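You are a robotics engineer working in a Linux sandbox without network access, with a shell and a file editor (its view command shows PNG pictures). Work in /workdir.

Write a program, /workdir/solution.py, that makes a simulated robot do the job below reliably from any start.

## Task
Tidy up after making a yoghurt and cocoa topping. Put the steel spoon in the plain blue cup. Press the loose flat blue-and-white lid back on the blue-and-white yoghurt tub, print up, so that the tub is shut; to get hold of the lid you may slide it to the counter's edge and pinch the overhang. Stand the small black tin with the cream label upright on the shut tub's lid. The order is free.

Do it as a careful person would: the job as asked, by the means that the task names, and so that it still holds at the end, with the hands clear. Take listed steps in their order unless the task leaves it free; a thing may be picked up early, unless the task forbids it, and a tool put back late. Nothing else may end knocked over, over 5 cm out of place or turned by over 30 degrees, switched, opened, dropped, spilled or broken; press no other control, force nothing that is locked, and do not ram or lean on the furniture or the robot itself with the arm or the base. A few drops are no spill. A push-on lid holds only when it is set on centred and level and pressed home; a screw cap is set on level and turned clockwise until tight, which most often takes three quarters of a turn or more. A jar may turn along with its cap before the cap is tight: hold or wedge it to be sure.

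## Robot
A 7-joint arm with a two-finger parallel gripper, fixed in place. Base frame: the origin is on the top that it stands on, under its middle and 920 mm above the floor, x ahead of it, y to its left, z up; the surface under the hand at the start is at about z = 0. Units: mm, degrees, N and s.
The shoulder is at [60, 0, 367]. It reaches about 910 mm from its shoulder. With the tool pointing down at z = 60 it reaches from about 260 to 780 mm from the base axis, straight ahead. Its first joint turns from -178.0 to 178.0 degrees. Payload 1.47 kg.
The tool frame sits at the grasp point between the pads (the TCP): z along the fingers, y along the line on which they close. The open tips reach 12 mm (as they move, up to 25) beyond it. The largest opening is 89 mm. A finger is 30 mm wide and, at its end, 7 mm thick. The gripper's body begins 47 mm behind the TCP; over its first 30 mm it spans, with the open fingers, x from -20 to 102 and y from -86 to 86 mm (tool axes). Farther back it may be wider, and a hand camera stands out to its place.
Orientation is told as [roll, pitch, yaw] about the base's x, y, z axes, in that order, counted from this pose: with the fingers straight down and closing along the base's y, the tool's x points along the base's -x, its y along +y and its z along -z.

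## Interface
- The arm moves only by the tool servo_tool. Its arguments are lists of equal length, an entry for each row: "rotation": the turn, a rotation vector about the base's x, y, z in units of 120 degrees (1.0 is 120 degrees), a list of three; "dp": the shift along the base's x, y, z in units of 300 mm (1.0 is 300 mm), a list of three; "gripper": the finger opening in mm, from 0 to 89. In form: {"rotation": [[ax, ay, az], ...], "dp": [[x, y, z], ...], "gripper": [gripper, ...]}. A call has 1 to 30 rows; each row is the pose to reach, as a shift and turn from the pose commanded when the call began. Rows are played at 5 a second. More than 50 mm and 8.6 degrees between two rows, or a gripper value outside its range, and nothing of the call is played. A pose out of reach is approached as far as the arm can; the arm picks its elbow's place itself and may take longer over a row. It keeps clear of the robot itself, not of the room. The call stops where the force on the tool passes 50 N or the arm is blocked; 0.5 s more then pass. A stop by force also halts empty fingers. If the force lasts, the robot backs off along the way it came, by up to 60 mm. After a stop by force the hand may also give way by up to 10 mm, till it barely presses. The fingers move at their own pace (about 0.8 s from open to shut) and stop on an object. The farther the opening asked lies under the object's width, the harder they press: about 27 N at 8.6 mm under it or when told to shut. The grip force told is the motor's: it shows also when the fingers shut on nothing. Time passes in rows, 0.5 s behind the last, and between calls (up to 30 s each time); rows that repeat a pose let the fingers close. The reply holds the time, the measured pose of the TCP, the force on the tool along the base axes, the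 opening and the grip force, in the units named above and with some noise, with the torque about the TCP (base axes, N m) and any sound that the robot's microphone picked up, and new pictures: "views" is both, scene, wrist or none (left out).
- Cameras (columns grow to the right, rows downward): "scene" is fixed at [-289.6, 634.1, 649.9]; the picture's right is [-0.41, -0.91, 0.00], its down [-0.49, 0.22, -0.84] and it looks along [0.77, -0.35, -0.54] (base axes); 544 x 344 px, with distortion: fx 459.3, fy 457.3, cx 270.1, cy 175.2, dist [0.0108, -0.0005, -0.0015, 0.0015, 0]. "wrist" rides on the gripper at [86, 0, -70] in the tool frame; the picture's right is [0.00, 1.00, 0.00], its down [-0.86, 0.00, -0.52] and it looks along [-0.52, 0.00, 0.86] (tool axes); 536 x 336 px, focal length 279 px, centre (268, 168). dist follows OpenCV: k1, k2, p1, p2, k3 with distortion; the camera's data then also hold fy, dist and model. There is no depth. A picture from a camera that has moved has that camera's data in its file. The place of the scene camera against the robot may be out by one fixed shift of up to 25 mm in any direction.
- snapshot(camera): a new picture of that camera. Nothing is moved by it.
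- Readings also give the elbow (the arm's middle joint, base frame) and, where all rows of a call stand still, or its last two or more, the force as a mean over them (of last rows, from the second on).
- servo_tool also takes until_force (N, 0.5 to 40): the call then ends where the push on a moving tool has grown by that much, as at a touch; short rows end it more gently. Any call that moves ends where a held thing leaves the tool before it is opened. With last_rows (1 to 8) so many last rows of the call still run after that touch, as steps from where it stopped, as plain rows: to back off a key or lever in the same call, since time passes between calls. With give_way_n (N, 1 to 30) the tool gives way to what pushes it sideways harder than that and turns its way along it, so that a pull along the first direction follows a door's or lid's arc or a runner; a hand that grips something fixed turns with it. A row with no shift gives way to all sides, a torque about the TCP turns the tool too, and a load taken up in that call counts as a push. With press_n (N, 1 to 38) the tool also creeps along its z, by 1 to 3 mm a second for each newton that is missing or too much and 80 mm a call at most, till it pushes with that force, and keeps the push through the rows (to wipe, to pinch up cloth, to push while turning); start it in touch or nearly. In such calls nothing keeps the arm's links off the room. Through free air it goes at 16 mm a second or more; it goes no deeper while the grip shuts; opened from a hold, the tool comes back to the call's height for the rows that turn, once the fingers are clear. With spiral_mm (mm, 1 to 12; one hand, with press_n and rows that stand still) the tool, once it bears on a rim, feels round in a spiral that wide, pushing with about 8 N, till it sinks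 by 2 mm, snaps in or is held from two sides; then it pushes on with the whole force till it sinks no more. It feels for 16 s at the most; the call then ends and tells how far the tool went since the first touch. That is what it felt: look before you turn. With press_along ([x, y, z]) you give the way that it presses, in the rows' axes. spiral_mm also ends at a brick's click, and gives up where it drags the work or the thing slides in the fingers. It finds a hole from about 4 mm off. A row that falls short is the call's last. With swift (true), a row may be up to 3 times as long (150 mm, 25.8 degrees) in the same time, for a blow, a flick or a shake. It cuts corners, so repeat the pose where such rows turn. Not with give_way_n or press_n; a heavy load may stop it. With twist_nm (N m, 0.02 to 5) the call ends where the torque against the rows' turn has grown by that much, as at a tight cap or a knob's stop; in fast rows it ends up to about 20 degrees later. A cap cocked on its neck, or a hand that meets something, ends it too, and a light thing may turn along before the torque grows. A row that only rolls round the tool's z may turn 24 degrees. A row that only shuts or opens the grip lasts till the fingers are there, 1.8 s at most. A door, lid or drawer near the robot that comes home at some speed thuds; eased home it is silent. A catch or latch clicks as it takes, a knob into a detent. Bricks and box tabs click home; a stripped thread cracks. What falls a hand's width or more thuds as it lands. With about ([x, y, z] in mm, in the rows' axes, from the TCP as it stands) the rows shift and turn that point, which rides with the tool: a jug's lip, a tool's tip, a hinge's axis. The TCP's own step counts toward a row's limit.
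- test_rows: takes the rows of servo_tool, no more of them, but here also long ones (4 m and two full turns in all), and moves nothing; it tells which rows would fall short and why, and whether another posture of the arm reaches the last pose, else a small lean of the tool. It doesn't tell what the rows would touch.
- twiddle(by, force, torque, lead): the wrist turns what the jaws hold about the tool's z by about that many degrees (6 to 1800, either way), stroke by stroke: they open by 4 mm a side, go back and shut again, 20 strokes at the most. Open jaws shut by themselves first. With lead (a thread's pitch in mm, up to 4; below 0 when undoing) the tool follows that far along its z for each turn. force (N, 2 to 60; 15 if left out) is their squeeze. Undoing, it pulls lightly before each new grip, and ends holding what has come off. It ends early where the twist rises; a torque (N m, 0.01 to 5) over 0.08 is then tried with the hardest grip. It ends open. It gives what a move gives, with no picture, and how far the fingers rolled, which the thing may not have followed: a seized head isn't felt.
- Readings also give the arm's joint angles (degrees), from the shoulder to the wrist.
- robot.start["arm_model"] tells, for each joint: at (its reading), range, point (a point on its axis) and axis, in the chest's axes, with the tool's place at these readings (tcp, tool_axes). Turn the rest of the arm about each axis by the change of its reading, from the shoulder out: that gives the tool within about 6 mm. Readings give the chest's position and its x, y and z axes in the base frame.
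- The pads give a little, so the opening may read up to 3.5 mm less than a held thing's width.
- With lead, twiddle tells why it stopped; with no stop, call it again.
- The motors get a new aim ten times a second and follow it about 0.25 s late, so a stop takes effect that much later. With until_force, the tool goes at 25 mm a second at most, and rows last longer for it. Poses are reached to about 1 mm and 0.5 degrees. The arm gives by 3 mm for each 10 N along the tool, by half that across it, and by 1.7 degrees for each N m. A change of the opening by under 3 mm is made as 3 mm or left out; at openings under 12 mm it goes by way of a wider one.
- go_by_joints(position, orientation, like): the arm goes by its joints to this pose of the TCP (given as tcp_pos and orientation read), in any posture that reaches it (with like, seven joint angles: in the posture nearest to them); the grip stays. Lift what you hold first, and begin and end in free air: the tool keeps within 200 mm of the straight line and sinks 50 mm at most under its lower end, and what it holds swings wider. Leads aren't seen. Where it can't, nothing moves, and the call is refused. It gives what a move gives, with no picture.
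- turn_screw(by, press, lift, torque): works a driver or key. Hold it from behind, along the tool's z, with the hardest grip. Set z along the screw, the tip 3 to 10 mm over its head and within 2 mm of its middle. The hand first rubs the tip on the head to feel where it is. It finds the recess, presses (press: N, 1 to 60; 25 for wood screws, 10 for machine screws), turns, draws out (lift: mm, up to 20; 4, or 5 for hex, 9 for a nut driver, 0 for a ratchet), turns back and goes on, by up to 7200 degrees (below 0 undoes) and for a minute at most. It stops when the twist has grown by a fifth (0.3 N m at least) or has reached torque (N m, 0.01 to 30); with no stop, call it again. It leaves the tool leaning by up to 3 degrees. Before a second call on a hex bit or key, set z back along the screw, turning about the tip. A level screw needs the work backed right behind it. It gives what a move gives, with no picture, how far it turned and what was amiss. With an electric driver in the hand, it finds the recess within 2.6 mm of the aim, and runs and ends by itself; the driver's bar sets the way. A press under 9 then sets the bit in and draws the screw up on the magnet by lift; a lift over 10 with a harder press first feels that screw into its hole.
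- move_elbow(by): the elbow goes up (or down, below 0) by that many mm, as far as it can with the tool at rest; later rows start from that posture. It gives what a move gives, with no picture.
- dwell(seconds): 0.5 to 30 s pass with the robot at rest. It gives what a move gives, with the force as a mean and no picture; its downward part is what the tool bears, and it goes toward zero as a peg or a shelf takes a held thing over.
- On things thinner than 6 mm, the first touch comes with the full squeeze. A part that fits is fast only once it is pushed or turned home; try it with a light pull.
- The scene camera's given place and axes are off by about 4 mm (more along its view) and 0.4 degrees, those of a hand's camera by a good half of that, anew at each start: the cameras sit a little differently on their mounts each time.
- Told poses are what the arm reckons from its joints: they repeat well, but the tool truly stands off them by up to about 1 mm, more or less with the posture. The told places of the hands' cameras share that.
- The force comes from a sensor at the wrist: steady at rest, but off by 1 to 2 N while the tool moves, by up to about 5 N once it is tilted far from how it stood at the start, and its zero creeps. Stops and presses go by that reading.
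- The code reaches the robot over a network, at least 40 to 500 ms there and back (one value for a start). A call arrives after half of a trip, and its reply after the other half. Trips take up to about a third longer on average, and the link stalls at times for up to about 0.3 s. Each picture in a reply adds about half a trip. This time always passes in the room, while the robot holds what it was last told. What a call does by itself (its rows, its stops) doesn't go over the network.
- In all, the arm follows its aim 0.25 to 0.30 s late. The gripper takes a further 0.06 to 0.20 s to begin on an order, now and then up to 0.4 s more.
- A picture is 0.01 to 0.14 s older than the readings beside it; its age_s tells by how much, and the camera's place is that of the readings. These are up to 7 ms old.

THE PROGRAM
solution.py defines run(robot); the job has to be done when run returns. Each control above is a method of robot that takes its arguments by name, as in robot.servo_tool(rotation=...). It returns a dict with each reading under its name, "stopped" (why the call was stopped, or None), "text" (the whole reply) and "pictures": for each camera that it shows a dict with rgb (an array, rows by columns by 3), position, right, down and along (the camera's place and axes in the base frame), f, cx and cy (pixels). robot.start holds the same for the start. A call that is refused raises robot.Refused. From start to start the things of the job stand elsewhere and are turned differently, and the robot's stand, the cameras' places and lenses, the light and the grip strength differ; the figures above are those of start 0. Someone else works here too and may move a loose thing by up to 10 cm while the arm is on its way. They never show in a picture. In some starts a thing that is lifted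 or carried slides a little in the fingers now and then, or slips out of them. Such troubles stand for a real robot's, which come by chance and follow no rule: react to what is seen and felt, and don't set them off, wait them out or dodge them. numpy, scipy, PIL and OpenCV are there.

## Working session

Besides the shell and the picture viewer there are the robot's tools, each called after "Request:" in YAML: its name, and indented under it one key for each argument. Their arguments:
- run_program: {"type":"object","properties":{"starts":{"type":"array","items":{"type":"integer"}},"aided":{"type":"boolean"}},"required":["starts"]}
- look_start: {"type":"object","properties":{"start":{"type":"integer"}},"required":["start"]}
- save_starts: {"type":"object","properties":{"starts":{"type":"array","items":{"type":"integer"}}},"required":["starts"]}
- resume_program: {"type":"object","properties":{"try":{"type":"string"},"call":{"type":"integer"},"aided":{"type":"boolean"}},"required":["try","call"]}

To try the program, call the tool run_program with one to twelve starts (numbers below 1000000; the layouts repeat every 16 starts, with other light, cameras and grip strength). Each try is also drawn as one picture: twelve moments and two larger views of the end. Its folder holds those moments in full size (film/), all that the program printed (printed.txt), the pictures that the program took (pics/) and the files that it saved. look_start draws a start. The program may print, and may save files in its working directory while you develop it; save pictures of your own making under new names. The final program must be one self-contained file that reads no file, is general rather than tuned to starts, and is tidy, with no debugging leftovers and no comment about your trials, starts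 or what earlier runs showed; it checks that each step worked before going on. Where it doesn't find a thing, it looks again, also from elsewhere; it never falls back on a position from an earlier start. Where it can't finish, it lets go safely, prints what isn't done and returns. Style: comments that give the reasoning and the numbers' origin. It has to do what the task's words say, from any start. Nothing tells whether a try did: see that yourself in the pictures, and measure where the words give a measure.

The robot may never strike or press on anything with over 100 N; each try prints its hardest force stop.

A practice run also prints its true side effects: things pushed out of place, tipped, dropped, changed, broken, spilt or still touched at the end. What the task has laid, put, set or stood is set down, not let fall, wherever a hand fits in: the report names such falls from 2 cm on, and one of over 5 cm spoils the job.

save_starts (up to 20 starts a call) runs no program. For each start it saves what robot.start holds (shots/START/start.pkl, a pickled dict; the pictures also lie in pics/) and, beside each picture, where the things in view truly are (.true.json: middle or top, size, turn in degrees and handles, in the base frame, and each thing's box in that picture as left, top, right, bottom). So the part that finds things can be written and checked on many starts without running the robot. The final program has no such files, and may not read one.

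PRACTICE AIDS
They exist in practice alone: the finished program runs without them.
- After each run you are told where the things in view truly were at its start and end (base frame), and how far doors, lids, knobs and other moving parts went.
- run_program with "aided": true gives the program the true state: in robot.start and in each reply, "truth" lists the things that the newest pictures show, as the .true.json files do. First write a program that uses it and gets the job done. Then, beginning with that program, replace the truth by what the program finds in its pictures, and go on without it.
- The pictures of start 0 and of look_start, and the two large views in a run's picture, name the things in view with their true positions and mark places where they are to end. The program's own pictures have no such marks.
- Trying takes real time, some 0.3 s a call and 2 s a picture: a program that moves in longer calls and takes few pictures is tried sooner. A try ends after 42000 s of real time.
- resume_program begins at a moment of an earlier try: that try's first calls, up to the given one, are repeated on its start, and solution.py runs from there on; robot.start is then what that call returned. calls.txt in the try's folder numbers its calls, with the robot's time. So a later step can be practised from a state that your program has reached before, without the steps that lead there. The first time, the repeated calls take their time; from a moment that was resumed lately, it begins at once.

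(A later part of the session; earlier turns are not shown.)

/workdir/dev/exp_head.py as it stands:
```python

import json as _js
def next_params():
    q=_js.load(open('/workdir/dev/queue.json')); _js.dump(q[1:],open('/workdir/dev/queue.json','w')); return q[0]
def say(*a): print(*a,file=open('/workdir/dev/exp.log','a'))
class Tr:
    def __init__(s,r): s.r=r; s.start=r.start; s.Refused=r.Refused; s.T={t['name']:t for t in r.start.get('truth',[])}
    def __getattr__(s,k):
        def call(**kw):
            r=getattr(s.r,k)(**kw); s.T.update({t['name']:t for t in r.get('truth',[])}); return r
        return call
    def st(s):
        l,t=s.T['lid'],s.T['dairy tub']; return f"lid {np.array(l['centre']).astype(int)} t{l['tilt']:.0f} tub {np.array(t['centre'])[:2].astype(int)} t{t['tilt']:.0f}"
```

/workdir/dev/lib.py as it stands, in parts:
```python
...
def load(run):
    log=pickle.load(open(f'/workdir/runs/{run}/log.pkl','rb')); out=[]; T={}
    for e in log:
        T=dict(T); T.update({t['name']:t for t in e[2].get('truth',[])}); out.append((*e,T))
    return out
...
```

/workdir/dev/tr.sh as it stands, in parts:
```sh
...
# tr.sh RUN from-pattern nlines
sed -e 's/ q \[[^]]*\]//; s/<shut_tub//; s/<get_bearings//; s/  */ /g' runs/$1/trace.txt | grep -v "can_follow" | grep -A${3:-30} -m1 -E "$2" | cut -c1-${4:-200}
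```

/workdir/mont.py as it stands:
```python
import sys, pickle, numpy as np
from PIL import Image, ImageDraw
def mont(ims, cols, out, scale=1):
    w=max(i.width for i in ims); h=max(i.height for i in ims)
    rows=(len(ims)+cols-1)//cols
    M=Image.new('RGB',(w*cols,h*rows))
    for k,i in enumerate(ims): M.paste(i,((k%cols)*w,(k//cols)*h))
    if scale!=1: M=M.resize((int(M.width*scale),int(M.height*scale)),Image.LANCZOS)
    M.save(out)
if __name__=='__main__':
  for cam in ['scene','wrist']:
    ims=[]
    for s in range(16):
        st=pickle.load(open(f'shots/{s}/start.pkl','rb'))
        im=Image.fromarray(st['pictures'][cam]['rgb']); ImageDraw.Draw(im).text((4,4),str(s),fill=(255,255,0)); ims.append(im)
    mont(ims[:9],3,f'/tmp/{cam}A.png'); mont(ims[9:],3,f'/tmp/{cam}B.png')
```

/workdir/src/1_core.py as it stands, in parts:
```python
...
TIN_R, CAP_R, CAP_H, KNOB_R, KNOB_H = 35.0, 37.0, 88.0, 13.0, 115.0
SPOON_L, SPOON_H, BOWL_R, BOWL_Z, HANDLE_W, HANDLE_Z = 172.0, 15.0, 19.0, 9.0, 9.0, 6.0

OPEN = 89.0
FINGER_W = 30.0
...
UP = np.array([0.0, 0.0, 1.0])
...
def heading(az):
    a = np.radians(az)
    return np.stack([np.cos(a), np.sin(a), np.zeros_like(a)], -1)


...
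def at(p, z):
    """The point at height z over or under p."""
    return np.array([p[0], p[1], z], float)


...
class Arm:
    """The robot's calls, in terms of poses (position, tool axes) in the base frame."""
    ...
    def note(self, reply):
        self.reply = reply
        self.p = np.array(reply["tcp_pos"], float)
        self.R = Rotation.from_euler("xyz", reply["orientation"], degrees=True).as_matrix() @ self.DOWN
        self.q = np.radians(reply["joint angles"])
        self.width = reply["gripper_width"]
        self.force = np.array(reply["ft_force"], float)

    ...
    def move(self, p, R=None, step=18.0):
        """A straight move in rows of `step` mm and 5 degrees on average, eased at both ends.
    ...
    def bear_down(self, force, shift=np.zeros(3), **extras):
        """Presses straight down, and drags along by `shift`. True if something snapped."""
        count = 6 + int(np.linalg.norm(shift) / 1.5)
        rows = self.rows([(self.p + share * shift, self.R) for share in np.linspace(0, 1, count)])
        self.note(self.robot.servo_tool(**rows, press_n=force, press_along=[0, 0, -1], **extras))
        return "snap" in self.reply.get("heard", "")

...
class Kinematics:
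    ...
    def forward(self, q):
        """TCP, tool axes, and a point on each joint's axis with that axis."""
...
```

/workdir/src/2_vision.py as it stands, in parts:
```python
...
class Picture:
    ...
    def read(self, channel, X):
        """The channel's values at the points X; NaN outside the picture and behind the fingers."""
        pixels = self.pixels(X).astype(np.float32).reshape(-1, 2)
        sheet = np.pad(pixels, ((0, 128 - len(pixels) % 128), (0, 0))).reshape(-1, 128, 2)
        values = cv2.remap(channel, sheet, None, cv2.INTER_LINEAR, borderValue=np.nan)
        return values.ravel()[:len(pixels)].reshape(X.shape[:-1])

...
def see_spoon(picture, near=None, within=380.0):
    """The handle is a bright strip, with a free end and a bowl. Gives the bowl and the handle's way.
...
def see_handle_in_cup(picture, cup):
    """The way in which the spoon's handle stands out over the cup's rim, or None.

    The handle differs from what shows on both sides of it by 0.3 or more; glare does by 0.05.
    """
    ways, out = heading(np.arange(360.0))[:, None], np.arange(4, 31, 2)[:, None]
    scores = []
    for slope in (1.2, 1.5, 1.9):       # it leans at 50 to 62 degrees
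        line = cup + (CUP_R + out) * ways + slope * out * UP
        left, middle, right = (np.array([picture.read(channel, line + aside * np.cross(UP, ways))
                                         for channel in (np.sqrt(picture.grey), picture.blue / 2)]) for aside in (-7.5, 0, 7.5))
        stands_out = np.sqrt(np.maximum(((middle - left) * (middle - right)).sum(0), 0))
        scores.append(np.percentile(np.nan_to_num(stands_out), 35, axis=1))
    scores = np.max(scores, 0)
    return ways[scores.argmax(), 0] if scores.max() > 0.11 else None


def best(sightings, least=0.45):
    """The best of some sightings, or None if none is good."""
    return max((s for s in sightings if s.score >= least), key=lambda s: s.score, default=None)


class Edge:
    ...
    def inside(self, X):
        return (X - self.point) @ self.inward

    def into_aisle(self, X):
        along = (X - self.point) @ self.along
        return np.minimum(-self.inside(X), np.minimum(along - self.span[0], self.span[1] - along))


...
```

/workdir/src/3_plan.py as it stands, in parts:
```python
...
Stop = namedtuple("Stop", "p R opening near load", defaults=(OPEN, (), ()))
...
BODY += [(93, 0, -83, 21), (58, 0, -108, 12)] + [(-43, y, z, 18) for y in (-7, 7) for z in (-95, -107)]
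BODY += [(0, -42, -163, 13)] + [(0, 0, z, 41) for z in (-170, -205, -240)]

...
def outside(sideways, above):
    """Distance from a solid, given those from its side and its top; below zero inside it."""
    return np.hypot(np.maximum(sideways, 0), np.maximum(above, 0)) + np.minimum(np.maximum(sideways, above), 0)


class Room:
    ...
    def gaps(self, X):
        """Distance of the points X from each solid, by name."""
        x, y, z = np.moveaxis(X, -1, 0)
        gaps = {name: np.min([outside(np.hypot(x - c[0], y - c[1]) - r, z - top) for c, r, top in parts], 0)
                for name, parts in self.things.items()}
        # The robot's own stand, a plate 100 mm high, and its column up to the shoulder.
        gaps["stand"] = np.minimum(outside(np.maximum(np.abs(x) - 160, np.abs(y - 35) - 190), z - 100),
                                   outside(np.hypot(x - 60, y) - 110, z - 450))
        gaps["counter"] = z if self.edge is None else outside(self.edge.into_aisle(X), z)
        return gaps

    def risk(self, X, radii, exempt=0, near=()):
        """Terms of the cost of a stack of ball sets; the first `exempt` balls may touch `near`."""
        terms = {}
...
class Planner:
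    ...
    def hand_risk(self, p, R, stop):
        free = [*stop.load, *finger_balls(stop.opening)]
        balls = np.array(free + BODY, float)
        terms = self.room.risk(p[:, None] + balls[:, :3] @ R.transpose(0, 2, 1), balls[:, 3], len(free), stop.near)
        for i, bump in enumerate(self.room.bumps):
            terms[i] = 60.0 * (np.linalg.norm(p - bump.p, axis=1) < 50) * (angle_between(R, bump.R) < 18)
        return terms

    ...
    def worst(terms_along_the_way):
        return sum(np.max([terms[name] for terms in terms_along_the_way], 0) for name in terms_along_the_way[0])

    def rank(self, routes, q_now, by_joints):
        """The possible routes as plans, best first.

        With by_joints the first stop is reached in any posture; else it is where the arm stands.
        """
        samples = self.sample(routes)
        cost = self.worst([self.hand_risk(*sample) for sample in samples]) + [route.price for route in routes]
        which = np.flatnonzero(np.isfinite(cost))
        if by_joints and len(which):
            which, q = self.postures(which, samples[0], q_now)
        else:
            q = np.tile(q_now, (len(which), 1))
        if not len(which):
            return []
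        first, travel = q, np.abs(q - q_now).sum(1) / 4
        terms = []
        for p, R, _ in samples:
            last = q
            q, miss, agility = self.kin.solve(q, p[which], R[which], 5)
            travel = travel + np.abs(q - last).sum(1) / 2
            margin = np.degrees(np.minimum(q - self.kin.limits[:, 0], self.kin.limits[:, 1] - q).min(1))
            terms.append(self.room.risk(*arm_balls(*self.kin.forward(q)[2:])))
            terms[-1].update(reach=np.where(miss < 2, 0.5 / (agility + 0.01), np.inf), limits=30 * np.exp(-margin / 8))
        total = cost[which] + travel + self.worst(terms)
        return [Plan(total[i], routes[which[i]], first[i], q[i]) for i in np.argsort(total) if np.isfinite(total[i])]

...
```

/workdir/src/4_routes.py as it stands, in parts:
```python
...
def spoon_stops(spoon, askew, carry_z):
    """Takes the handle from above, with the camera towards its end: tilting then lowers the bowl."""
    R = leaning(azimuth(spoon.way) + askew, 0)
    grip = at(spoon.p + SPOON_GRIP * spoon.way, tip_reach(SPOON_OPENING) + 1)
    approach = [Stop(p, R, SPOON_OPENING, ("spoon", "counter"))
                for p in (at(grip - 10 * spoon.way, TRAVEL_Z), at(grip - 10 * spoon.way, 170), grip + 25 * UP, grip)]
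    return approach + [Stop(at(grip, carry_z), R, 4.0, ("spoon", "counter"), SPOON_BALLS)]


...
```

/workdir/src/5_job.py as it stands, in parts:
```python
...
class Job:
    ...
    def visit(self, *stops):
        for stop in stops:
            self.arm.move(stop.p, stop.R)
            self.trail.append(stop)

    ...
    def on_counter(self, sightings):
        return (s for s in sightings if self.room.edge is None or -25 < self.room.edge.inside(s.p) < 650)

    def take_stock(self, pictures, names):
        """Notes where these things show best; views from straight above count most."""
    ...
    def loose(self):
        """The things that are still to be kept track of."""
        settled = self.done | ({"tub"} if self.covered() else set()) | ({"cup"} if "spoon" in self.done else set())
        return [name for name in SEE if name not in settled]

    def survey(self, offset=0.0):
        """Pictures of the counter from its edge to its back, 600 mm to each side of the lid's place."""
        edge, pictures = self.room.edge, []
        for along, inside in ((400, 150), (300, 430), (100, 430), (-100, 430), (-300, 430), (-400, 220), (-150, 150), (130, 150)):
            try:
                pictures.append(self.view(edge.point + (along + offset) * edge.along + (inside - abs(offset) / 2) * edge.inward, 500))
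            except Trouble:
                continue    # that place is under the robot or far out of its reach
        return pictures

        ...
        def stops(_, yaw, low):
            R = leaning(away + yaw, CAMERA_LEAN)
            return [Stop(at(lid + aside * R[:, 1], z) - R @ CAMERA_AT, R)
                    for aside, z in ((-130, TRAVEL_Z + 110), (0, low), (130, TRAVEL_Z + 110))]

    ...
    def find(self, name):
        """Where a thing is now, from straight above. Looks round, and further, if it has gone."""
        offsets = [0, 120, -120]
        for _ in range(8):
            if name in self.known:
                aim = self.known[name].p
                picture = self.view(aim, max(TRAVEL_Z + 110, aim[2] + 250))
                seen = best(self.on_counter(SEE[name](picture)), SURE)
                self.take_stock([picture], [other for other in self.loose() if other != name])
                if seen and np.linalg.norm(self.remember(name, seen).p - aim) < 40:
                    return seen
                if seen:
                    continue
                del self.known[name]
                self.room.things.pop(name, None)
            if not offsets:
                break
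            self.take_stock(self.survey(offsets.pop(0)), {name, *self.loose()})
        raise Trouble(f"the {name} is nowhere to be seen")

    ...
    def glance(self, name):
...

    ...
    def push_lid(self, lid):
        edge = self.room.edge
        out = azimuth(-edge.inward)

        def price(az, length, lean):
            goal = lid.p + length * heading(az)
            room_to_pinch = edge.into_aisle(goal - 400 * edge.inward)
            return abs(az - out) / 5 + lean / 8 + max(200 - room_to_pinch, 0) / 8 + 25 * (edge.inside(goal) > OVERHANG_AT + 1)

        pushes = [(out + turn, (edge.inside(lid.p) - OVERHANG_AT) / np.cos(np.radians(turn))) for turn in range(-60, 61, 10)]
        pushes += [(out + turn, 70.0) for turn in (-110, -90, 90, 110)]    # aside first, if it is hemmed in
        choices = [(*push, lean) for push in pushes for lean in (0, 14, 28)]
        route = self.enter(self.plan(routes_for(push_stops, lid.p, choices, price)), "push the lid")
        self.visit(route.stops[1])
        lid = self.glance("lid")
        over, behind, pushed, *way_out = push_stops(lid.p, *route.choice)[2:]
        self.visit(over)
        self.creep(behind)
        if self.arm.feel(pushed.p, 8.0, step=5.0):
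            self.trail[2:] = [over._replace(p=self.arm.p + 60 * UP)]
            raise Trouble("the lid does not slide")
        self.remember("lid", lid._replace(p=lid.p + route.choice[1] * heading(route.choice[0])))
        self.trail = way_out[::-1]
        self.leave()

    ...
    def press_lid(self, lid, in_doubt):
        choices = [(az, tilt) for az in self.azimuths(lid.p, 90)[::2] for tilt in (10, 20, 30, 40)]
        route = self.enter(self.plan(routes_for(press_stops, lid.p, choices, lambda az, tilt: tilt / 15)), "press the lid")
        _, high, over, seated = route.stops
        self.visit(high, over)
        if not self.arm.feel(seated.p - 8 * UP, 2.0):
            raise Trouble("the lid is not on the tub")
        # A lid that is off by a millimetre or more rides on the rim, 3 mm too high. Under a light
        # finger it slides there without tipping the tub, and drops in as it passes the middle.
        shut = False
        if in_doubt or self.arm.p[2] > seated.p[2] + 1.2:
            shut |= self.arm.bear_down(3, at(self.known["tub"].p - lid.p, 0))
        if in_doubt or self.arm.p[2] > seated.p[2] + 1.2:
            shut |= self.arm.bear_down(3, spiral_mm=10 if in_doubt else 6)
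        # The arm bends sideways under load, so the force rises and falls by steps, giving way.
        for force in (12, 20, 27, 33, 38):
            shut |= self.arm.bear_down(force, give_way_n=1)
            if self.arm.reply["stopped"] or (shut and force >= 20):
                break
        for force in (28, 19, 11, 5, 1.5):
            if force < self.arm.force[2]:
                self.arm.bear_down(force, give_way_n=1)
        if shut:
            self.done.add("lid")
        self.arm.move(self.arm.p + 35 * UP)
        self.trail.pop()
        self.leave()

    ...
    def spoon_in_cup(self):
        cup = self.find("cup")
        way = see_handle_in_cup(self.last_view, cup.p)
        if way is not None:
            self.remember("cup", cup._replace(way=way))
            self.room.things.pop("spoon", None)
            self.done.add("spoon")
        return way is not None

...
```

View /workdir/runs/048_start44/film.png

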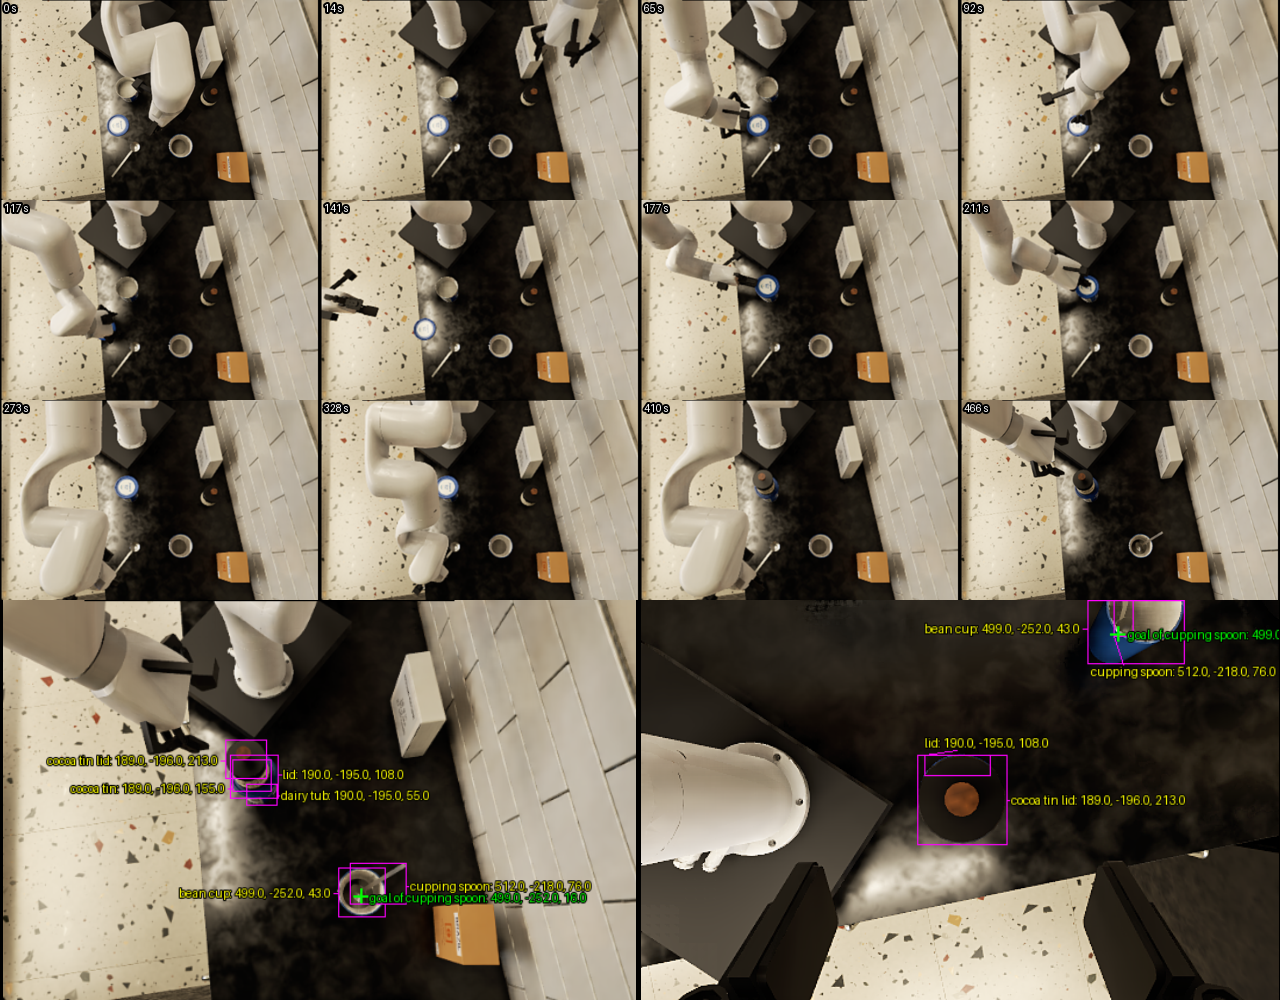

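```bash
cd /workdir && cat > /tmp/s.py <<'E'
import glob,json,collections
names=collections.defaultdict(list)
for f in glob.glob('/workdir/shots/*/**/*.true.json',recursive=True):
    d=json.load(open(f)); 
    ts=d if isinstance(d,list) else d.get('things',d)
    for t in ts:
        names[t['name']].append((f.split('/')[3],t.get('centre') or t.get('top'),t.get('size')))
for n,v in names.items(): print(n,len(v),v[:3])
E
python /tmp/s.py | cut -c1-330; ls shots | wc -l; python - <<'E'
import sys; sys.path.insert(0,'/workdir')
from mont import mont
from PIL import Image, ImageDraw
import pickle,glob
ims=[]
for s in range(16):
    st=pickle.load(open(f'/workdir/shots/{s}/start.pkl','rb')); im=Image.fromarray(st['pictures']['scene']['rgb']); ImageDraw.Draw(im).text((4,4),str(s),fill=(255,0,0)); ims.append(im)
mont(ims,4,'/tmp/a.png',0.75)
E
```

```text
cupping spoon 32 [('3', [511.0, 55.0, 7.0], [172.0, 36.0, 15.0]), ('3', [511.0, 55.0, 7.0], [172.0, 36.0, 15.0]), ('8', [518.0, 91.0, 7.0], [172.0, 36.0, 15.0])]
bean cup 32 [('3', [595.0, -63.0, 43.0], [92.0, 88.0, 85.0]), ('3', [595.0, -63.0, 43.0], [92.0, 88.0, 85.0]), ('8', [709.0, 38.0, 43.0], [92.0, 88.0, 85.0])]
dairy tub 32 [('3', [820.0, 217.0, 55.0], [90.0, 90.0, 109.0]), ('3', [820.0, 217.0, 55.0], [90.0, 90.0, 109.0]), ('8', [812.0, 307.0, 55.0], [90.0, 90.0, 109.0])]
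cocoa tin 32 [('3', [890.0, -137.0, 43.0], [70.0, 70.0, 85.0]), ('3', [890.0, -137.0, 43.0], [70.0, 70.0, 85.0]), ('8', [919.0, -11.0, 43.0], [70.0, 70.0, 85.0])]
lid 32 [('3', [629.0, 162.0, 5.0], [98.0, 98.0, 10.0]), ('3', [629.0, 162.0, 5.0], [98.0, 98.0, 10.0]), ('8', [680.0, 214.0, 5.0], [98.0, 98.0, 10.0])]
kettle lid 12 [('8', [574.0, -297.0, 215.0], None), ('8', [574.0, -297.0, 215.0], None), ('7', [616.0, 35.0, 215.0], None)]
kettle 8 [('8', [562.0, -322.0, 114.0], [219.0, 156.0, 196.0]), ('8', [562.0, -322.0, 114.0], [219.0, 156.0, 196.0]), ('0', [625.0, 69.0, 114.0], [219.0, 156.0, 196.0])]
kettle switch 6 [('8', [464.0, -303.0, 38.0], None), ('8', [464.0, -303.0, 38.0], None), ('10', [471.0, -355.0, 38.0], None)]
kettle base 8 [('8', [575.0, -293.0, 12.0], [179.0, 179.0, 23.0]), ('8', [575.0, -293.0, 12.0], [179.0, 179.0, 23.0]), ('0', [614.0, 99.0, 12.0], [179.0, 179.0, 23.0])]
cocoa tin lid 6 [('0', [606.0, 583.0, 100.0], [74.0, 74.0, 30.0]), ('0', [606.0, 583.0, 100.0], [74.0, 74.0, 30.0]), ('12', [480.0, -2.0, 100.0], [74.0, 74.0, 30.0])]
coffee box 6 [('0', [750.0, 302.0, 85.0], [100.0, 62.0, 170.0]), ('0', [750.0, 302.0, 85.0], [100.0, 62.0, 170.0]), ('12', [695.0, -200.0, 85.0], [100.0, 62.0, 170.0])]
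16
```

View /tmp/a.png

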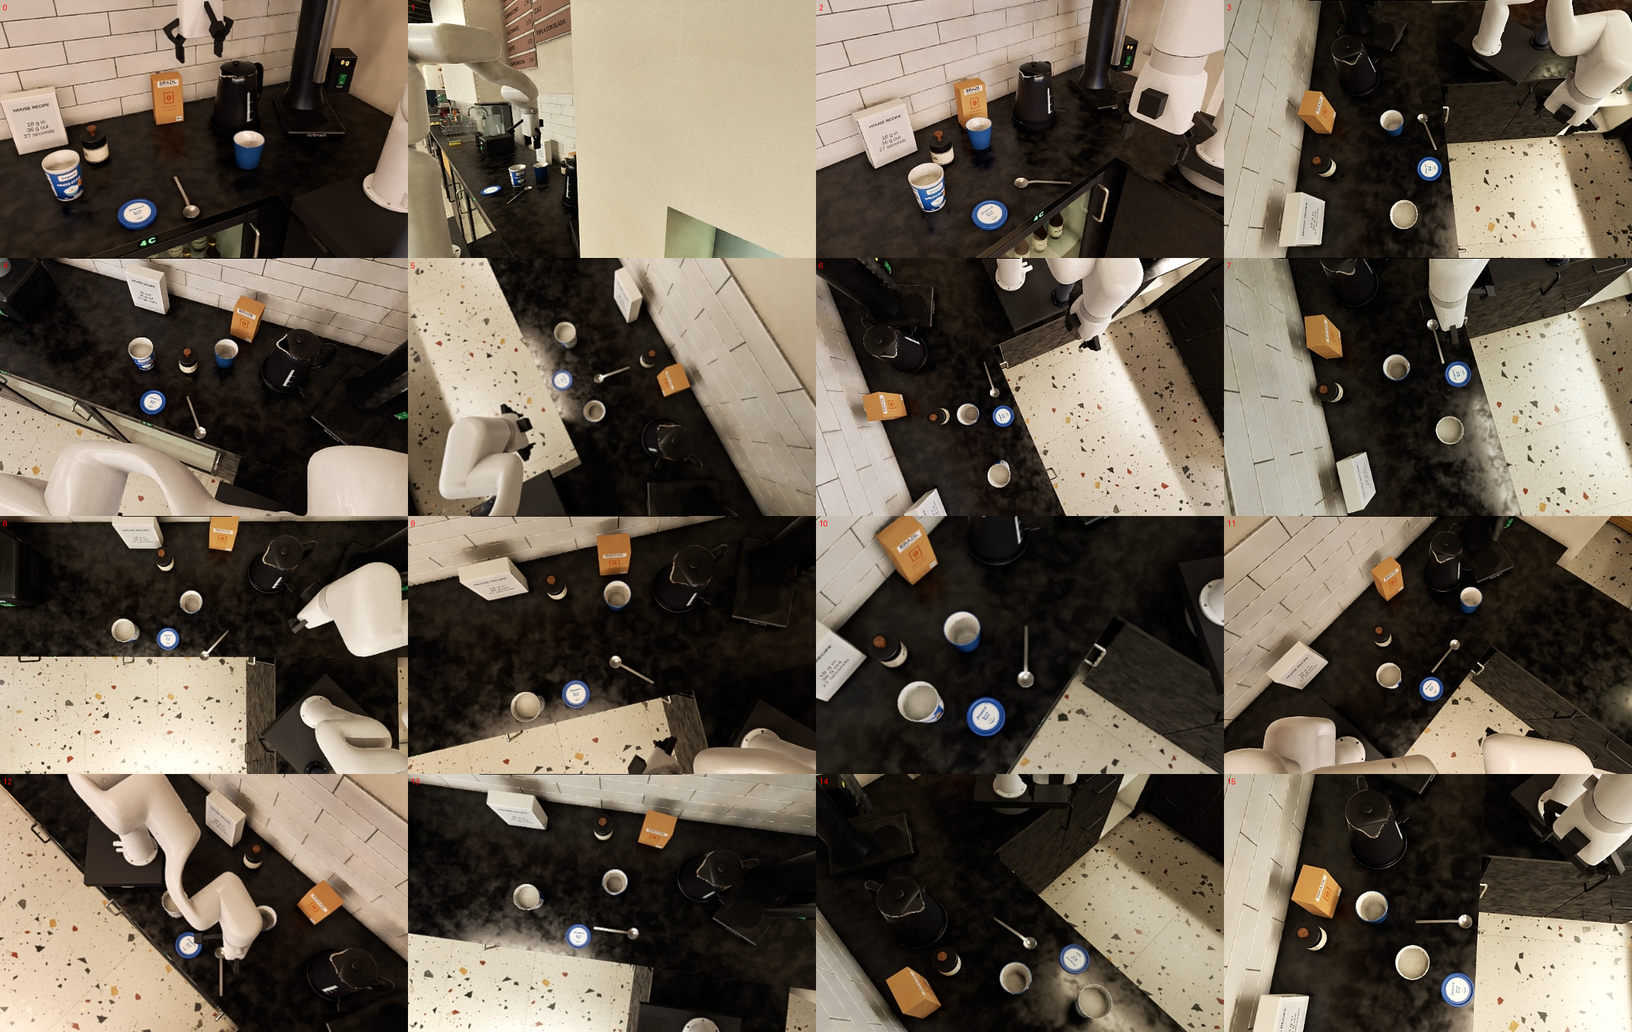

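```bash
cd /workdir && for r in 048_start45 048_start46; do echo == $r; grep -A15 "plans press" runs/$r/trace.txt | sed -e 's/<shut_tub//; s/  */ /g' | cut -c1-330; done; python dev/sum.py 047 | cut -c1-400; python dev/sum.py 048 | cut -c1-400
```

```text
== 048_start45
 plans press the lid [(3.8, [60.0, 20.0]), (4.0, [60.0, 30.0]), (4.0, [60.0, 30.0]), (4.1, [40.0, 20.0])] [60. 61. -0. 61. 0. 38. -1.] cam [ 0.28 0.95 0.39 0.15 -0.26 -0.02]
90 jump<press_lid t 192.5 [429.8, 627.1, 310.1] F [0.8, 0.1, 0.2] w 88.8 q [60 39 0 72 0 49 0] 
91 grip<press_lid t 194.6 [429.9, 627.0, 309.8] F [1.0, 0.0, 0.1] w 0.0 q [60 39 0 72 0 49 0] 
92 can_follow<press_lid every row is in reach
93 move<visit<press_lid t 196.6 [441.2, 643.8, 211.9] F [0.7, 0.1, 0.4] w 0.0 q [59 49 1 70 0 41 0] 
94 move<visit<press_lid t 198.1 [450.8, 662.3, 153.6] F [1.0, -0.2, 0.2] w 0.0 q [59 60 1 61 -1 39 0] 
95 feel<press_lid t 200.3 [450.4, 662.0, 141.9] F [1.0, 0.0, 0.6] w 0.0 q [59 61 1 61 -1 38 0] stopped in row 8: the force on the tool changed by as much a 
96 bear_down<press_lid t 202.2 [450.9, 662.4, 141.4] F [1.2, 0.8, 9.9] w 0.0 q [59 61 1 61 -1 38 0] 
97 bear_down<press_lid t 204.1 [451.2, 662.4, 141.2] F [-0.1, -1.2, 18.5] w 0.0 q [59 61 1 61 -1 38 0] 
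98 bear_down<press_lid t 205.9 [451.4, 662.7, 140.9] F [0.9, -1.4, 26.0] w 0.0 q [59 62 1 59 -1 40 0] 
99 bear_down<press_lid t 208.3 [451.1, 662.4, 140.7] F [-0.1, -2.3, 3.7] w 0.0 q [59 63 1 58 -1 42 0] stopped in row 6: the arm was blocked; the commanded pose is {'heard': 'snap'} [lid [448 657 108] tilt 0 yaw -65.0]
100 bear_down<press_lid t 210.2 [451.2, 662.6, 140.8] F [0.9, 0.0, 0.9] w 0.0 q [59 62 1 58 -1 41 0] 
101 move<press_lid t 211.4 [451.1, 662.7, 176.0] F [0.9, 0.0, 0.5] w 0.0 q [59 59 1 58 -1 44 0] 
102 move<leave<press_lid t 212.7 [440.8, 643.4, 211.2] F [1.1, 0.0, 0.1] w 0.0 q [58 49 2 70 -1 41 0] 
103 move<leave<press_lid t 214.5 [430.8, 627.4, 310.4] F [1.0, 0.0, 0.4] w 0.0 q [58 39 2 72 -2 49 1] 
 foresee [] 39.4 [ 0 260] [-62. 55. 90. 260.]
== 048_start46
 plans press the lid [(5.1, [17.0, 30.0]), (5.6, [17.0, 40.0]), (5.7, [17.0, 40.0]), (5.8, [37.0, 30.0])] [19. 70. -1. 49. -1. 31. 3.] cam [-0.95 -2.08 4.1 0.12 -0.46 -0.02]
90 jump<press_lid t 176.4 [779.0, 244.3, 310.1] F [-2.4, -1.0, 1.0] w 89.0 q [20 40 -2 75 0 35 2] 
91 grip<press_lid t 178.5 [779.1, 244.3, 309.8] F [-2.2, -1.2, 1.0] w 0.0 q [20 40 -1 75 0 35 2] 
92 can_follow<press_lid every row is in reach
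93 move<visit<press_lid t 180.4 [808.4, 253.6, 212.2] F [-2.3, -1.1, 1.0] w 0.0 q [20 54 -2 67 0 29 3] 
94 move<visit<press_lid t 181.8 [835.9, 261.2, 154.3] F [-2.6, -1.2, 1.1] w 0.0 q [19 68 -1 51 0 31 3] 
95 feel<press_lid t 184.1 [836.9, 261.7, 142.9] F [-2.7, -1.4, 1.6] w 0.0 q [19 70 -1 49 0 31 3] stopped in row 8: the force on the tool changed by as much a 
96 bear_down<press_lid t 185.9 [837.4, 261.8, 142.2] F [-4.1, -2.7, 10.9] w 0.0 q [19 70 -1 49 0 30 3] [lid [838 262 109] tilt 0 yaw -127.0]
97 bear_down<press_lid t 187.8 [837.2, 261.8, 142.0] F [-4.6, -2.4, 18.4] w 0.0 q [19 70 -1 51 0 29 3] 
98 bear_down<press_lid t 189.6 [837.1, 261.7, 141.8] F [-3.5, -1.4, 25.2] w 0.0 q [19 70 -1 51 0 28 3] 
99 bear_down<press_lid t 191.9 [836.4, 261.3, 141.4] F [-4.6, -1.9, 3.5] w 0.0 q [19 69 -1 52 0 27 3] stopped in row 6: the arm was blocked; the commanded pose is {'heard': 'snap'} [lid [837 262 108] tilt 0 yaw -127.0]
100 bear_down<press_lid t 193.7 [836.3, 261.3, 141.5] F [-2.4, -1.3, 0.8] w 0.0 q [19 69 -1 52 0 27 3] 
101 move<press_lid t 194.8 [836.2, 261.0, 176.7] F [-2.5, -1.3, 0.6] w 0.0 q [19 65 -1 54 0 30 3] 
102 move<leave<press_lid t 196.0 [808.0, 253.1, 212.0] F [-2.2, -1.0, 1.3] w 0.0 q [20 54 -1 68 -1 28 3] 
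103 move<leave<press_lid t 197.8 [779.0, 244.7, 310.2] F [-2.5, -1.1, 1.0] w 0.0 q [20 40 -1 75 -1 36 3] 
 foresee [] 39.2 [ 0 260] [-21. 55. -90. 260.]
047_start33 t 287.7 lid:23.5 lid:22.3 lid:14.5 lid:15.7  hold [-0. 0.9 65.7] 1.0 /[-1.3, -0.2, 65.5] lid:4.3 1N@142.0 12N@141.5 19N@140.2* 12N@140.3 6N@140.5 3N@140.6 spoon:68.6 tin:71.1
047_start37 t 341.6 lid:22.7 lid:23.1 lid:5.4 lid:15.8  hold [ 0. 0.9 65.7] -1.0 /[ 1.7, 0.6, 64. ] lid:4.2 0N@143.7 4N@143.6 2N@143.8 11N@143.2 18N@143.0 25N@141.8* 20N@141.8 13N@142.0 6N@142.2 3N@142.3 spoon:82.2 tin:51.1
047_start38 t 399.3 lid:22.1 lid:22.6 lid:13.5 lid:16.4  hold [-0. -1.3 65.7] 1.5 /[-1.5, -0.1, 67.9] lid:5.5 -0N@142.4 11N@141.7 18N@140.4* 12N@140.6 6N@140.8 2N@140.9 spoon:54.0 tin:54.4 
    ! stopped in row 6: the force on the tool passed its limit at 106 N (th @134
    tin:54.5 
    ! stopped in row 7: the force on the tool passed its limit at 95 N (the @144
    tin:54.4 
    ! stopped in row 7: the force on the tool passed its limit at 132 N (th @154
    tin:54.5 
    ! stopped in row 7: the arm was blocked; the commanded pose is now the  @164
    tin:54.4 
    ! stopped in row 6: the arm was blocked (hand on something outside); th @174
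    tin:54.4 
    ! stopped in row 6: the arm was blocked (hand on something outside); th @184
   
047_start40 t 339.5 lid:23.3 lid:23.5 lid:8.1 lid:17.6  hold [ 0. -0.9 65.7] 1.0 /[ 0.7, 1.1, 65.6] lid:4.7 1N@141.8 11N@141.3 18N@141.0 25N@140.1* 20N@140.1 13N@140.3 7N@140.5 3N@140.6 spoon:40.1 tin:120.3
047_start41 t 863.7 lid:22.6 lid:23.4 lid:9.4 lid:14.8  hold [-0. -0.9 65.7] 1.0 /[ 0.6, -1.1, 64.6] lid:3.4 0N@145.7 2N@145.5 3N@142.6 11N@142.2 19N@142.1 26N@140.7* 20N@140.7 12N@140.8 6N@141.1 2N@141.1 spoon:90.7 
    ! the cup is nowhere to be seen @170
    tin:52.0 
    ! the cup is nowhere to be seen @234
    
    ! the cup is nowhere to be seen @276
    
    ! the cup is nowhere to be seen @316
    
    ! the cup is nowhere to be seen @356
    
    ! the cup is nowhere to be seen @396
   
047_start42 t 261.2 lid:23.3 lid:23.3 lid:13.6 lid:16.1  hold [ 0. -0.4 65.7] 0.5 /[-1.1, 0.3, 68.4] lid:5.7 1N@142.8 11N@142.3 18N@142.0 25N@140.8* 19N@140.9 12N@141.0 6N@141.2 2N@141.4 spoon:43.4 tin:70.2
048_start38 t 352.7 lid:22.6 lid:22.5 lid:13.6 lid:16.3  hold [-0. -0.4 65.7] 0.5 /[-0.4, 0.5, 66.8] lid:5.5 0N@142.4 11N@141.8 18N@140.4* 12N@140.6 6N@140.8 2N@141.0 f53.9 f46.2 f47.1 f53.7 spoon:53.7 
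    ! the fingers did not close on the spoon @117
    tin:44.4
048_start41 t 394.4 lid:22.8 lid:23.3 lid:9.4 lid:14.6  hold [-0. -0.4 65.7] 0.5 /[-1. , -0.5, 64.6] lid:3.4 -0N@145.5 1N@142.8 11N@142.3 18N@141.9 26N@140.9* 20N@140.9 13N@141.0 6N@141.0 2N@141.1 f96.7 f33.7 f33.7 f96.7 spoon:79.5 tin:33.4
048_start43 t 360.5 lid:18.6 lid:20.1 lid:25.5 lid:19.4  hold [ 0. -1.3 65.7] 1.5 /[-0. , 0.4, 67.2] lid:7.0 1N@142.2 12N@141.6 19N@140.4* 11N@140.5 4N@140.7 3N@140.9 f129.3 f39.2 f39.2 f129.3 spoon:77.7 tin:39.6
048_start44 t 465.7 lid:18.7 lid:20.2 lid:18.1 lid:30.4  hold [-0. -0.9 65.7] 1.0 /[ 0.3, 0.8, 66.4] lid:10.9 1N@145.7 3N@145.0 6N@142.6 13N@141.8 19N@140.6* 10N@140.8 4N@141.0 1N@141.1 f39.9 f72.3 f72.3 f39.9 spoon:39.1 
    ! stopped in row 20: the arm was blocked (hand on something outside); t @122
    tin:54.7 spoon:38.0
048_start45 t 372.3 lid:20.5 lid:20.7 lid:19.8 lid:16.4  hold [-0. -0.9 65.7] 1.0 /[-0.4, -0.2, 65.2] lid:3.8 1N@141.9 10N@141.4 18N@141.2 26N@140.9 4N@140.7*B 1N@140.8 f39.4 f39.0 f39.0 f39.4 spoon:39.1 
    ! the fingers did not close on the spoon @117
    tin:37.6 spoon:39.5
048_start46 t 355.6 lid:24.8 lid:25.3 lid:17.1 lid:19.2  hold [-0. -1.3 65.7] 1.5 /[ 0.8, -0.6, 66. ] lid:5.1 2N@142.9 11N@142.2 18N@142.0 25N@141.8 4N@141.4*B 1N@141.5 f39.2 f62.0 f62.0 f39.2 spoon:38.9 
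    ! the fingers did not close on the spoon @117
    tin:34.7 spoon:69.1
048_start47 t 316.8 lid:24.7 lid:22.9 lid:12.7 lid:16.2  hold [-2. 1.3 65.7] 1.5 /[ 0.6, 0.6, 65.9] ease lid:3.0 1N@143.5 0N@140.7 10N@140.4 18N@140.0 26N@139.4 31N@138.0* 29N@137.5 20N@137.3 13N@137.0 6N@137.2 3N@137.5 f44.8 f49.3 f49.3 f52.3 spoon:45.3 tin:43.2
```

```bash
cd /workdir && cat dev/mk.sh; ls dev; tail -30 dev/exp$(ls dev | grep -oP 'exp\K\d+' | sort -n | tail -1).py; sed -n 93,100p runs/048_start46/calls.txt
```

```text
#!/bin/bash
cd /workdir; cat src/[1-9]*.py dev/exp_head.py dev/$1.py > solution.py; python -m py_compile solution.py; : > dev/exp.log
base0.py
cam.py
data.py
ev1.py
ev2.py
ev3.py
ev4.py
ev5.py
ev6.py
ev7.py
exp.log
exp1.py
exp2.py
exp3.py
exp4.py
exp_head.py
hand.py
incup.pkl
kin0.py
layouts.py
lib.py
mk.sh
queue.json
showlog.py
sub.py
sum.py
t1.py
t2.py
tr.sh
trace.py
def run(robot):
    robot=Tr(robot); say('==')
    a=Arm(robot); a.opening=0.0; p0=a.p.copy()
    def st(tag): say(f"{tag:8s} {(a.p-p0).round(1)} F {a.force}",robot.st(),a.reply.get('heard',''),(a.reply['stopped'] or '')[17:70])
    def call(n,d=(0,0,0),**kw):
        a.note(robot.servo_tool(rotation=[[0,0,0]]*n,dp=[(np.array(d)*(i+1)/n/300).tolist() for i in range(n)],gripper=[0.0]*n,**kw))
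    for f in (3,10,15,20,25,3):
        call(6,press_n=f,press_along=[0,0,-1],give_way_n=1); st(str(f))
    a.move(a.p+30*UP); st('up')
93 180.4 s servo_tool
94 181.8 s servo_tool
95 184.1 s servo_tool
96 185.9 s servo_tool
97 187.8 s servo_tool
98 189.6 s servo_tool
99 191.9 s servo_tool
100 193.7 s servo_tool
```

```bash
cd /workdir && cat dev/exp_head.py; cat > dev/exp5.py <<'E'
def run(robot):
    robot=Tr(robot); say('==')
    a=Arm(robot); a.opening=0.0; p0=a.p.copy()
    def st(tag): say(f"{tag:8s} {(a.p-p0).round(1)} F {a.force}",robot.st(),a.reply.get('heard',''),(a.reply['stopped'] or '')[:70],{k:v for k,v in a.reply.items() if 'hardest' in k or 'stops' in k})
    def call(n,d=(0,0,0),**kw):
        a.note(robot.servo_tool(rotation=[[0,0,0]]*n,dp=[(np.array(d)*(i+1)/n/300).tolist() for i in range(n)],gripper=[0.0]*n,**kw))
    for f in (12,20,27,29,31,33,35,38):
        call(6,press_n=f,press_along=[0,0,-1],give_way_n=1); st(str(f))
        if a.reply['stopped']: break
    for f in (3,12,20,27,38):
        call(6,press_n=f,press_along=[0,0,-1],give_way_n=1); st(str(f))
    for f in (3,12,20,27):
        call(6,press_n=f,press_along=[0,0,-1],give_way_n=1); st(str(f))
    for k in range(6):
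        call(1,(0,0,-4)); st('step')
        if a.reply['stopped']: break
    for f in (20,12,5,1.5):
        if f<a.force[2]: call(6,press_n=f,press_along=[0,0,-1],give_way_n=1); st(str(f))
    a.move(a.p+30*UP); st('up')
E
dev/mk.sh exp5
```

```text
import json as _js
def next_params():
    q=_js.load(open('/workdir/dev/queue.json')); _js.dump(q[1:],open('/workdir/dev/queue.json','w')); return q[0]
def say(*a): print(*a,file=open('/workdir/dev/exp.log','a'))
class Tr:
    def __init__(s,r): s.r=r; s.start=r.start; s.Refused=r.Refused; s.T={t['name']:t for t in r.start.get('truth',[])}
    def __getattr__(s,k):
        def call(**kw):
            r=getattr(s.r,k)(**kw); s.T.update({t['name']:t for t in r.get('truth',[])}); return r
        return call
    def st(s):
        l,t=s.T['lid'],s.T['dairy tub']; return f"lid {np.array(l['centre']).astype(int)} t{l['tilt']:.0f} tub {np.array(t['centre'])[:2].astype(int)} t{t['tilt']:.0f}"
```

Request:
resume_program:
  try: "048_start46"
  call: 95
  aided: true

```text
start 46: the program ran to its end; ended at 214 s after 17 calls; force stops 0; side effects: none; picture: runs/049_start46/film.png
truly, at the start (base frame, mm): cupping spoon middle [611.0, 34.0, 7.0], turned 55.0 degrees; bean cup middle [776.0, 46.0, 43.0], turned 51.0 degrees; dairy tub middle [837.0, 262.0, 55.0], turned 136.0 degrees; cocoa tin middle [728.0, -163.0, 43.0], turned -25.0 degrees; lid middle [696.0, 229.0, 5.0], turned -135.0 degrees
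truly, at the end (base frame, mm): cupping spoon middle [611.0, 34.0, 7.0], turned 55.0 degrees; bean cup middle [776.0, 46.0, 43.0], turned 51.0 degrees; cocoa tin middle [728.0, -163.0, 43.0], turned -25.0 degrees; lid middle [837.0, 262.0, 108.0], turned -127.0 degrees; recipe block middle [1047.0, -14.0, 95.0], turned -135.0 degrees; cocoa tin lid middle [728.0, -163.0, 100.0], turned -25.0 degrees
truly, parts that move: kettle lid turns from 0 (shut) to 82 (open) degrees: -0 at the start, -0 to -0 on the way, -0 at the end; kettle switch turns from 0 (shut) to 14 (open) degrees: -0 at the start, -0 to -0 on the way, -0 at the end
```

```bash
cd /workdir && cat dev/exp.log
```

```text
==
12       [ 0.8 -0.2 -0.7] F [-4.1 -2.7 10.9] lid [838 262 109] t0 tub [837 262] t0   {}
20       [ 0.6 -0.2 -0.9] F [-4.6 -2.4 18.4] lid [838 262 109] t0 tub [837 262] t0   {}
27       [ 0.5 -0.3 -1.1] F [-3.5 -1.4 25.2] lid [838 262 109] t0 tub [837 262] t0   {}
29       [-0.2 -0.5 -1.2] F [-4.  -1.9  3.2] lid [837 262 108] t0 tub [837 262] t0 snap stopped in row 6: the arm was blocked; the commanded pose is now the m {'stops so far': 1}
3        [-0.1 -0.5 -1.3] F [-2.4 -1.3  3.2] lid [837 262 108] t0 tub [837 262] t0   {'stops so far': 1}
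12       [-0.3 -0.6 -1.6] F [-3.8 -1.6 11.3] lid [837 262 108] t0 tub [837 262] t0   {'stops so far': 1}
20       [-0.4 -0.6 -1.7] F [-3.8 -1.3 18. ] lid [837 262 108] t0 tub [837 262] t0   {'stops so far': 1}
27       [-0.6 -0.8 -2.1] F [-4.  -2.  25.3] lid [837 262 108] t0 tub [837 262] t0   {'stops so far': 1}
38       [-1.7 -0.9 -1.5] F [-4.9 -1.9  5.2] lid [837 262 108] t0 tub [837 262] t0  stopped in row 6: the arm was blocked; the commanded pose is now the m {'stops so far': 2}
3        [-1.5 -0.9 -1.4] F [-2.3 -1.   2.3] lid [837 262 108] t0 tub [837 262] t0   {'stops so far': 2}
12       [-1.6 -0.9 -1.8] F [-5.5 -2.  10.8] lid [837 262 108] t0 tub [837 262] t0   {'stops so far': 2}
20       [-1.9 -1.  -2. ] F [-3.7 -1.9 18.3] lid [837 262 108] t0 tub [837 262] t0   {'stops so far': 2}
27       [-2.2 -1.3 -1.8] F [-3.1 -1.1 25.1] lid [837 262 108] t0 tub [837 262] t0   {'stops so far': 2}
step     [-2.2 -1.3 -1.8] F [-6.9 -2.5 29.7] lid [837 262 108] t0 tub [837 262] t0   {'stops so far': 2}
step     [-2.3 -1.1 -1.2] F [-4.5 -1.9  4.7] lid [837 262 108] t0 tub [837 262] t0  stopped in row 1: the arm was blocked; the commanded pose is now the m {'stops so far': 3}
1.5      [-2.3 -1.3 -0.4] F [-2.5 -1.3  1.1] lid [837 262 108] t0 tub [837 262] t0   {'stops so far': 3}
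up       [-2.4 -1.2 29. ] F [-2.7 -1.4  1.1] lid [837 262 108] t0 tub [837 262] t0   {'stops so far': 3}
```

```bash
cd /workdir && python - <<'E'
import re
def sub(f,a,b):
    s=open(f).read(); assert s.count(a)==1,(f,a,s.count(a)); open(f,'w').write(s.replace(a,b))
sub('src/1_core.py','''SPOON_L, SPOON_H, BOWL_R, BOWL_Z, HANDLE_W, HANDLE_Z = 172.0, 15.0, 19.0, 9.0, 9.0, 6.0
''','''SPOON_L, SPOON_H, BOWL_R, BOWL_Z, HANDLE_W, HANDLE_Z = 172.0, 15.0, 19.0, 9.0, 9.0, 6.0
COUNTER_DEPTH = 590.0      # from its edge to the wall
''')
sub('src/3_plan.py','''[(0, 0, z, 41) for z in (-170, -205, -240)]''','''[(0, 0, z, 41) for z in (-170, -205, -240, -265)]''')
sub('src/3_plan.py','''        gaps["counter"] = z if self.edge is None else outside(self.edge.into_aisle(X), z)
        return gaps
''','''        gaps["counter"] = z if self.edge is None else outside(self.edge.into_aisle(X), z)
        if self.edge is not None:       # with 20 mm for the wrist's corners, which stand out of its balls
            gaps["wall"] = COUNTER_DEPTH - 20 - self.edge.inside(X)
        return gaps
''')
sub('src/3_plan.py','''        first, travel = q, np.abs(q - q_now).sum(1) / 4
        terms = []
''','''        first, travel = q, np.abs(q - q_now).sum(1) / 4
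        if by_joints:       # the robot may take another way than this even swing, so it rules nothing out
            swing = [self.kin.forward(q_now + share * (first - q_now))[:2] for share in (0.2, 0.35, 0.5, 0.65, 0.8)]
            travel += np.minimum(self.worst([self.hand_risk(p, R, Stop(p, R)) for p, R in swing]), 60)
        terms = []
''')
sub('src/5_job.py','''        return (s for s in sightings if self.room.edge is None or -25 < self.room.edge.inside(s.p) < 650)''','''        return (s for s in sightings if self.room.edge is None or -25 < self.room.edge.inside(s.p) < COUNTER_DEPTH)''')
sub('src/5_job.py','''    def survey(self, offset=0.0):''','''    def survey(self, spread=1.0):''')
sub('src/5_job.py','''edge.point + (along + offset) * edge.along + (inside - abs(offset) / 2) * edge.inward, 500))''','''edge.point + spread * (along * edge.along + inside * edge.inward), 500))''')
sub('src/5_job.py','''Looks round, and further, if it has gone."""
        offsets = [0, 120, -120]''','''Looks round, from ever new places, if it has gone."""
        spreads = [1.0, 0.8, 0.6]''')
sub('src/5_job.py','''            if not offsets:
                break
            self.take_stock(self.survey(offsets.pop(0)), {name, *self.loose()})''','''            if not spreads:
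                break
            self.take_stock(self.survey(spreads.pop(0)), {name, *self.loose()})''')
sub('src/5_job.py','''        for force in (12, 20, 27, 33, 38):
            shut |= self.arm.bear_down(force, give_way_n=1)
            if self.arm.reply["stopped"] or (shut and force >= 20):
                break
''','''        # A stretched arm counts as blocked after a call of over 28 N, so the top force comes at once.
        for force in (12, 20, 27, 38):
            shut |= self.arm.bear_down(force, give_way_n=1)
            if self.arm.reply["stopped"] or (shut and force >= 20):
                break
''')
sub('src/5_job.py','''        cup = self.find("cup")
        way = see_handle_in_cup(self.last_view, cup.p)
''','''        cup = self.find("cup")
        way = None if best(see_spoon(self.last_view), 0.8) else see_handle_in_cup(self.last_view, cup.p)
''')
sub('src/5_job.py','''        self.visit(route.stops[1])
        over, grip, lifted = spoon_stops(self.glance("spoon"), *route.choice)[2:]
        self.visit(over)
''','''        self.visit(route.stops[1])
        over, grip, lifted = spoon_stops(self.glance("spoon"), *route.choice)[2:]
        self.visit(over)
        self.glance("spoon")    # a check only: this view is too flat to aim by
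''')
sub('src/4_routes.py','''at(grip - 10 * spoon.way, 170), grip + 25 * UP, grip)]''','''at(grip - 10 * spoon.way, 170), grip + 42 * UP, grip)]''')
sub('src/2_vision.py','''    The handle differs from what shows on both sides of it by 0.3 or more; glare does by 0.05.
    """
    ways, out = heading(np.arange(360.0))[:, None], np.arange(4, 31, 2)[:, None]''','''    It must differ from what shows on both sides of it, inside the rim as well as outside. Against
    the cup's white wall it differs half as much at least. Glare and shadows score under 0.07.
    """
    ways, out = heading(np.arange(360.0))[:, None], np.arange(-20, 31, 2)[:, None]''')
sub('src/2_vision.py','''        stands_out = np.sqrt(np.maximum(((middle - left) * (middle - right)).sum(0), 0))
        scores.append(np.percentile(np.nan_to_num(stands_out), 35, axis=1))
    scores = np.max(scores, 0)
    return ways[scores.argmax(), 0] if scores.max() > 0.11 else None''','''        stands_out = np.nan_to_num(np.sqrt(np.maximum(((middle - left) * (middle - right)).sum(0), 0)))
        scores.append(np.minimum(2 * stands_out[:, :10].mean(1), np.percentile(stands_out[:, 12:], 35, axis=1)))
    scores = np.max(scores, 0)
    return ways[scores.argmax(), 0] if scores.max() > 0.1 else None''')
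E
cat dev/ev1.py; python dev/ev1.py 2>&1 | tail -40
```

```text
exec(open('/workdir/dev/lib.py').read())
import time
close=dict(lid=0,spoon=5,cup=6,tin=7,tub=8)
names=sys.argv[1:] or list(SEE)
for n in names:
    t0=time.time(); G=[]; C=[]; B=[]; E=[]
    for s,log,T in surveys():
        p=true_place(T,n); good=[]; bad=(0,None); err=None
        for i,e in enumerate(log):
            P=pic_of(e); g=0
            for x in SEE[n](P):
                if apart(x.p,p)<14 and (n!='lid' or x.way[2]>0):
                    if x.score>g:
                        g=x.score
                        if i==close[n]: err=apart(x.p,p)
                elif x.score>bad[0]: bad=(round(float(x.score),2),s,i,P.pixels(x.p).round().tolist(),round(apart(x.p,p)))
            good.append(g)
        G.append(max(good[:5])); C.append(good[close[n]]); B.append(bad); E.append(err or 0)
    print(n,'survey',np.sort(G)[:4].round(2),'close',np.sort(C)[:4].round(2),'err',np.sort(E)[-2:].round(1),'false',sorted(B,key=lambda b:-b[0])[:3],round((time.time()-t0)/144,2),'s/pic')
Still running in the background as job /tmp/bash_jobs.1000/8ac989e59175 (pid 7136).
```

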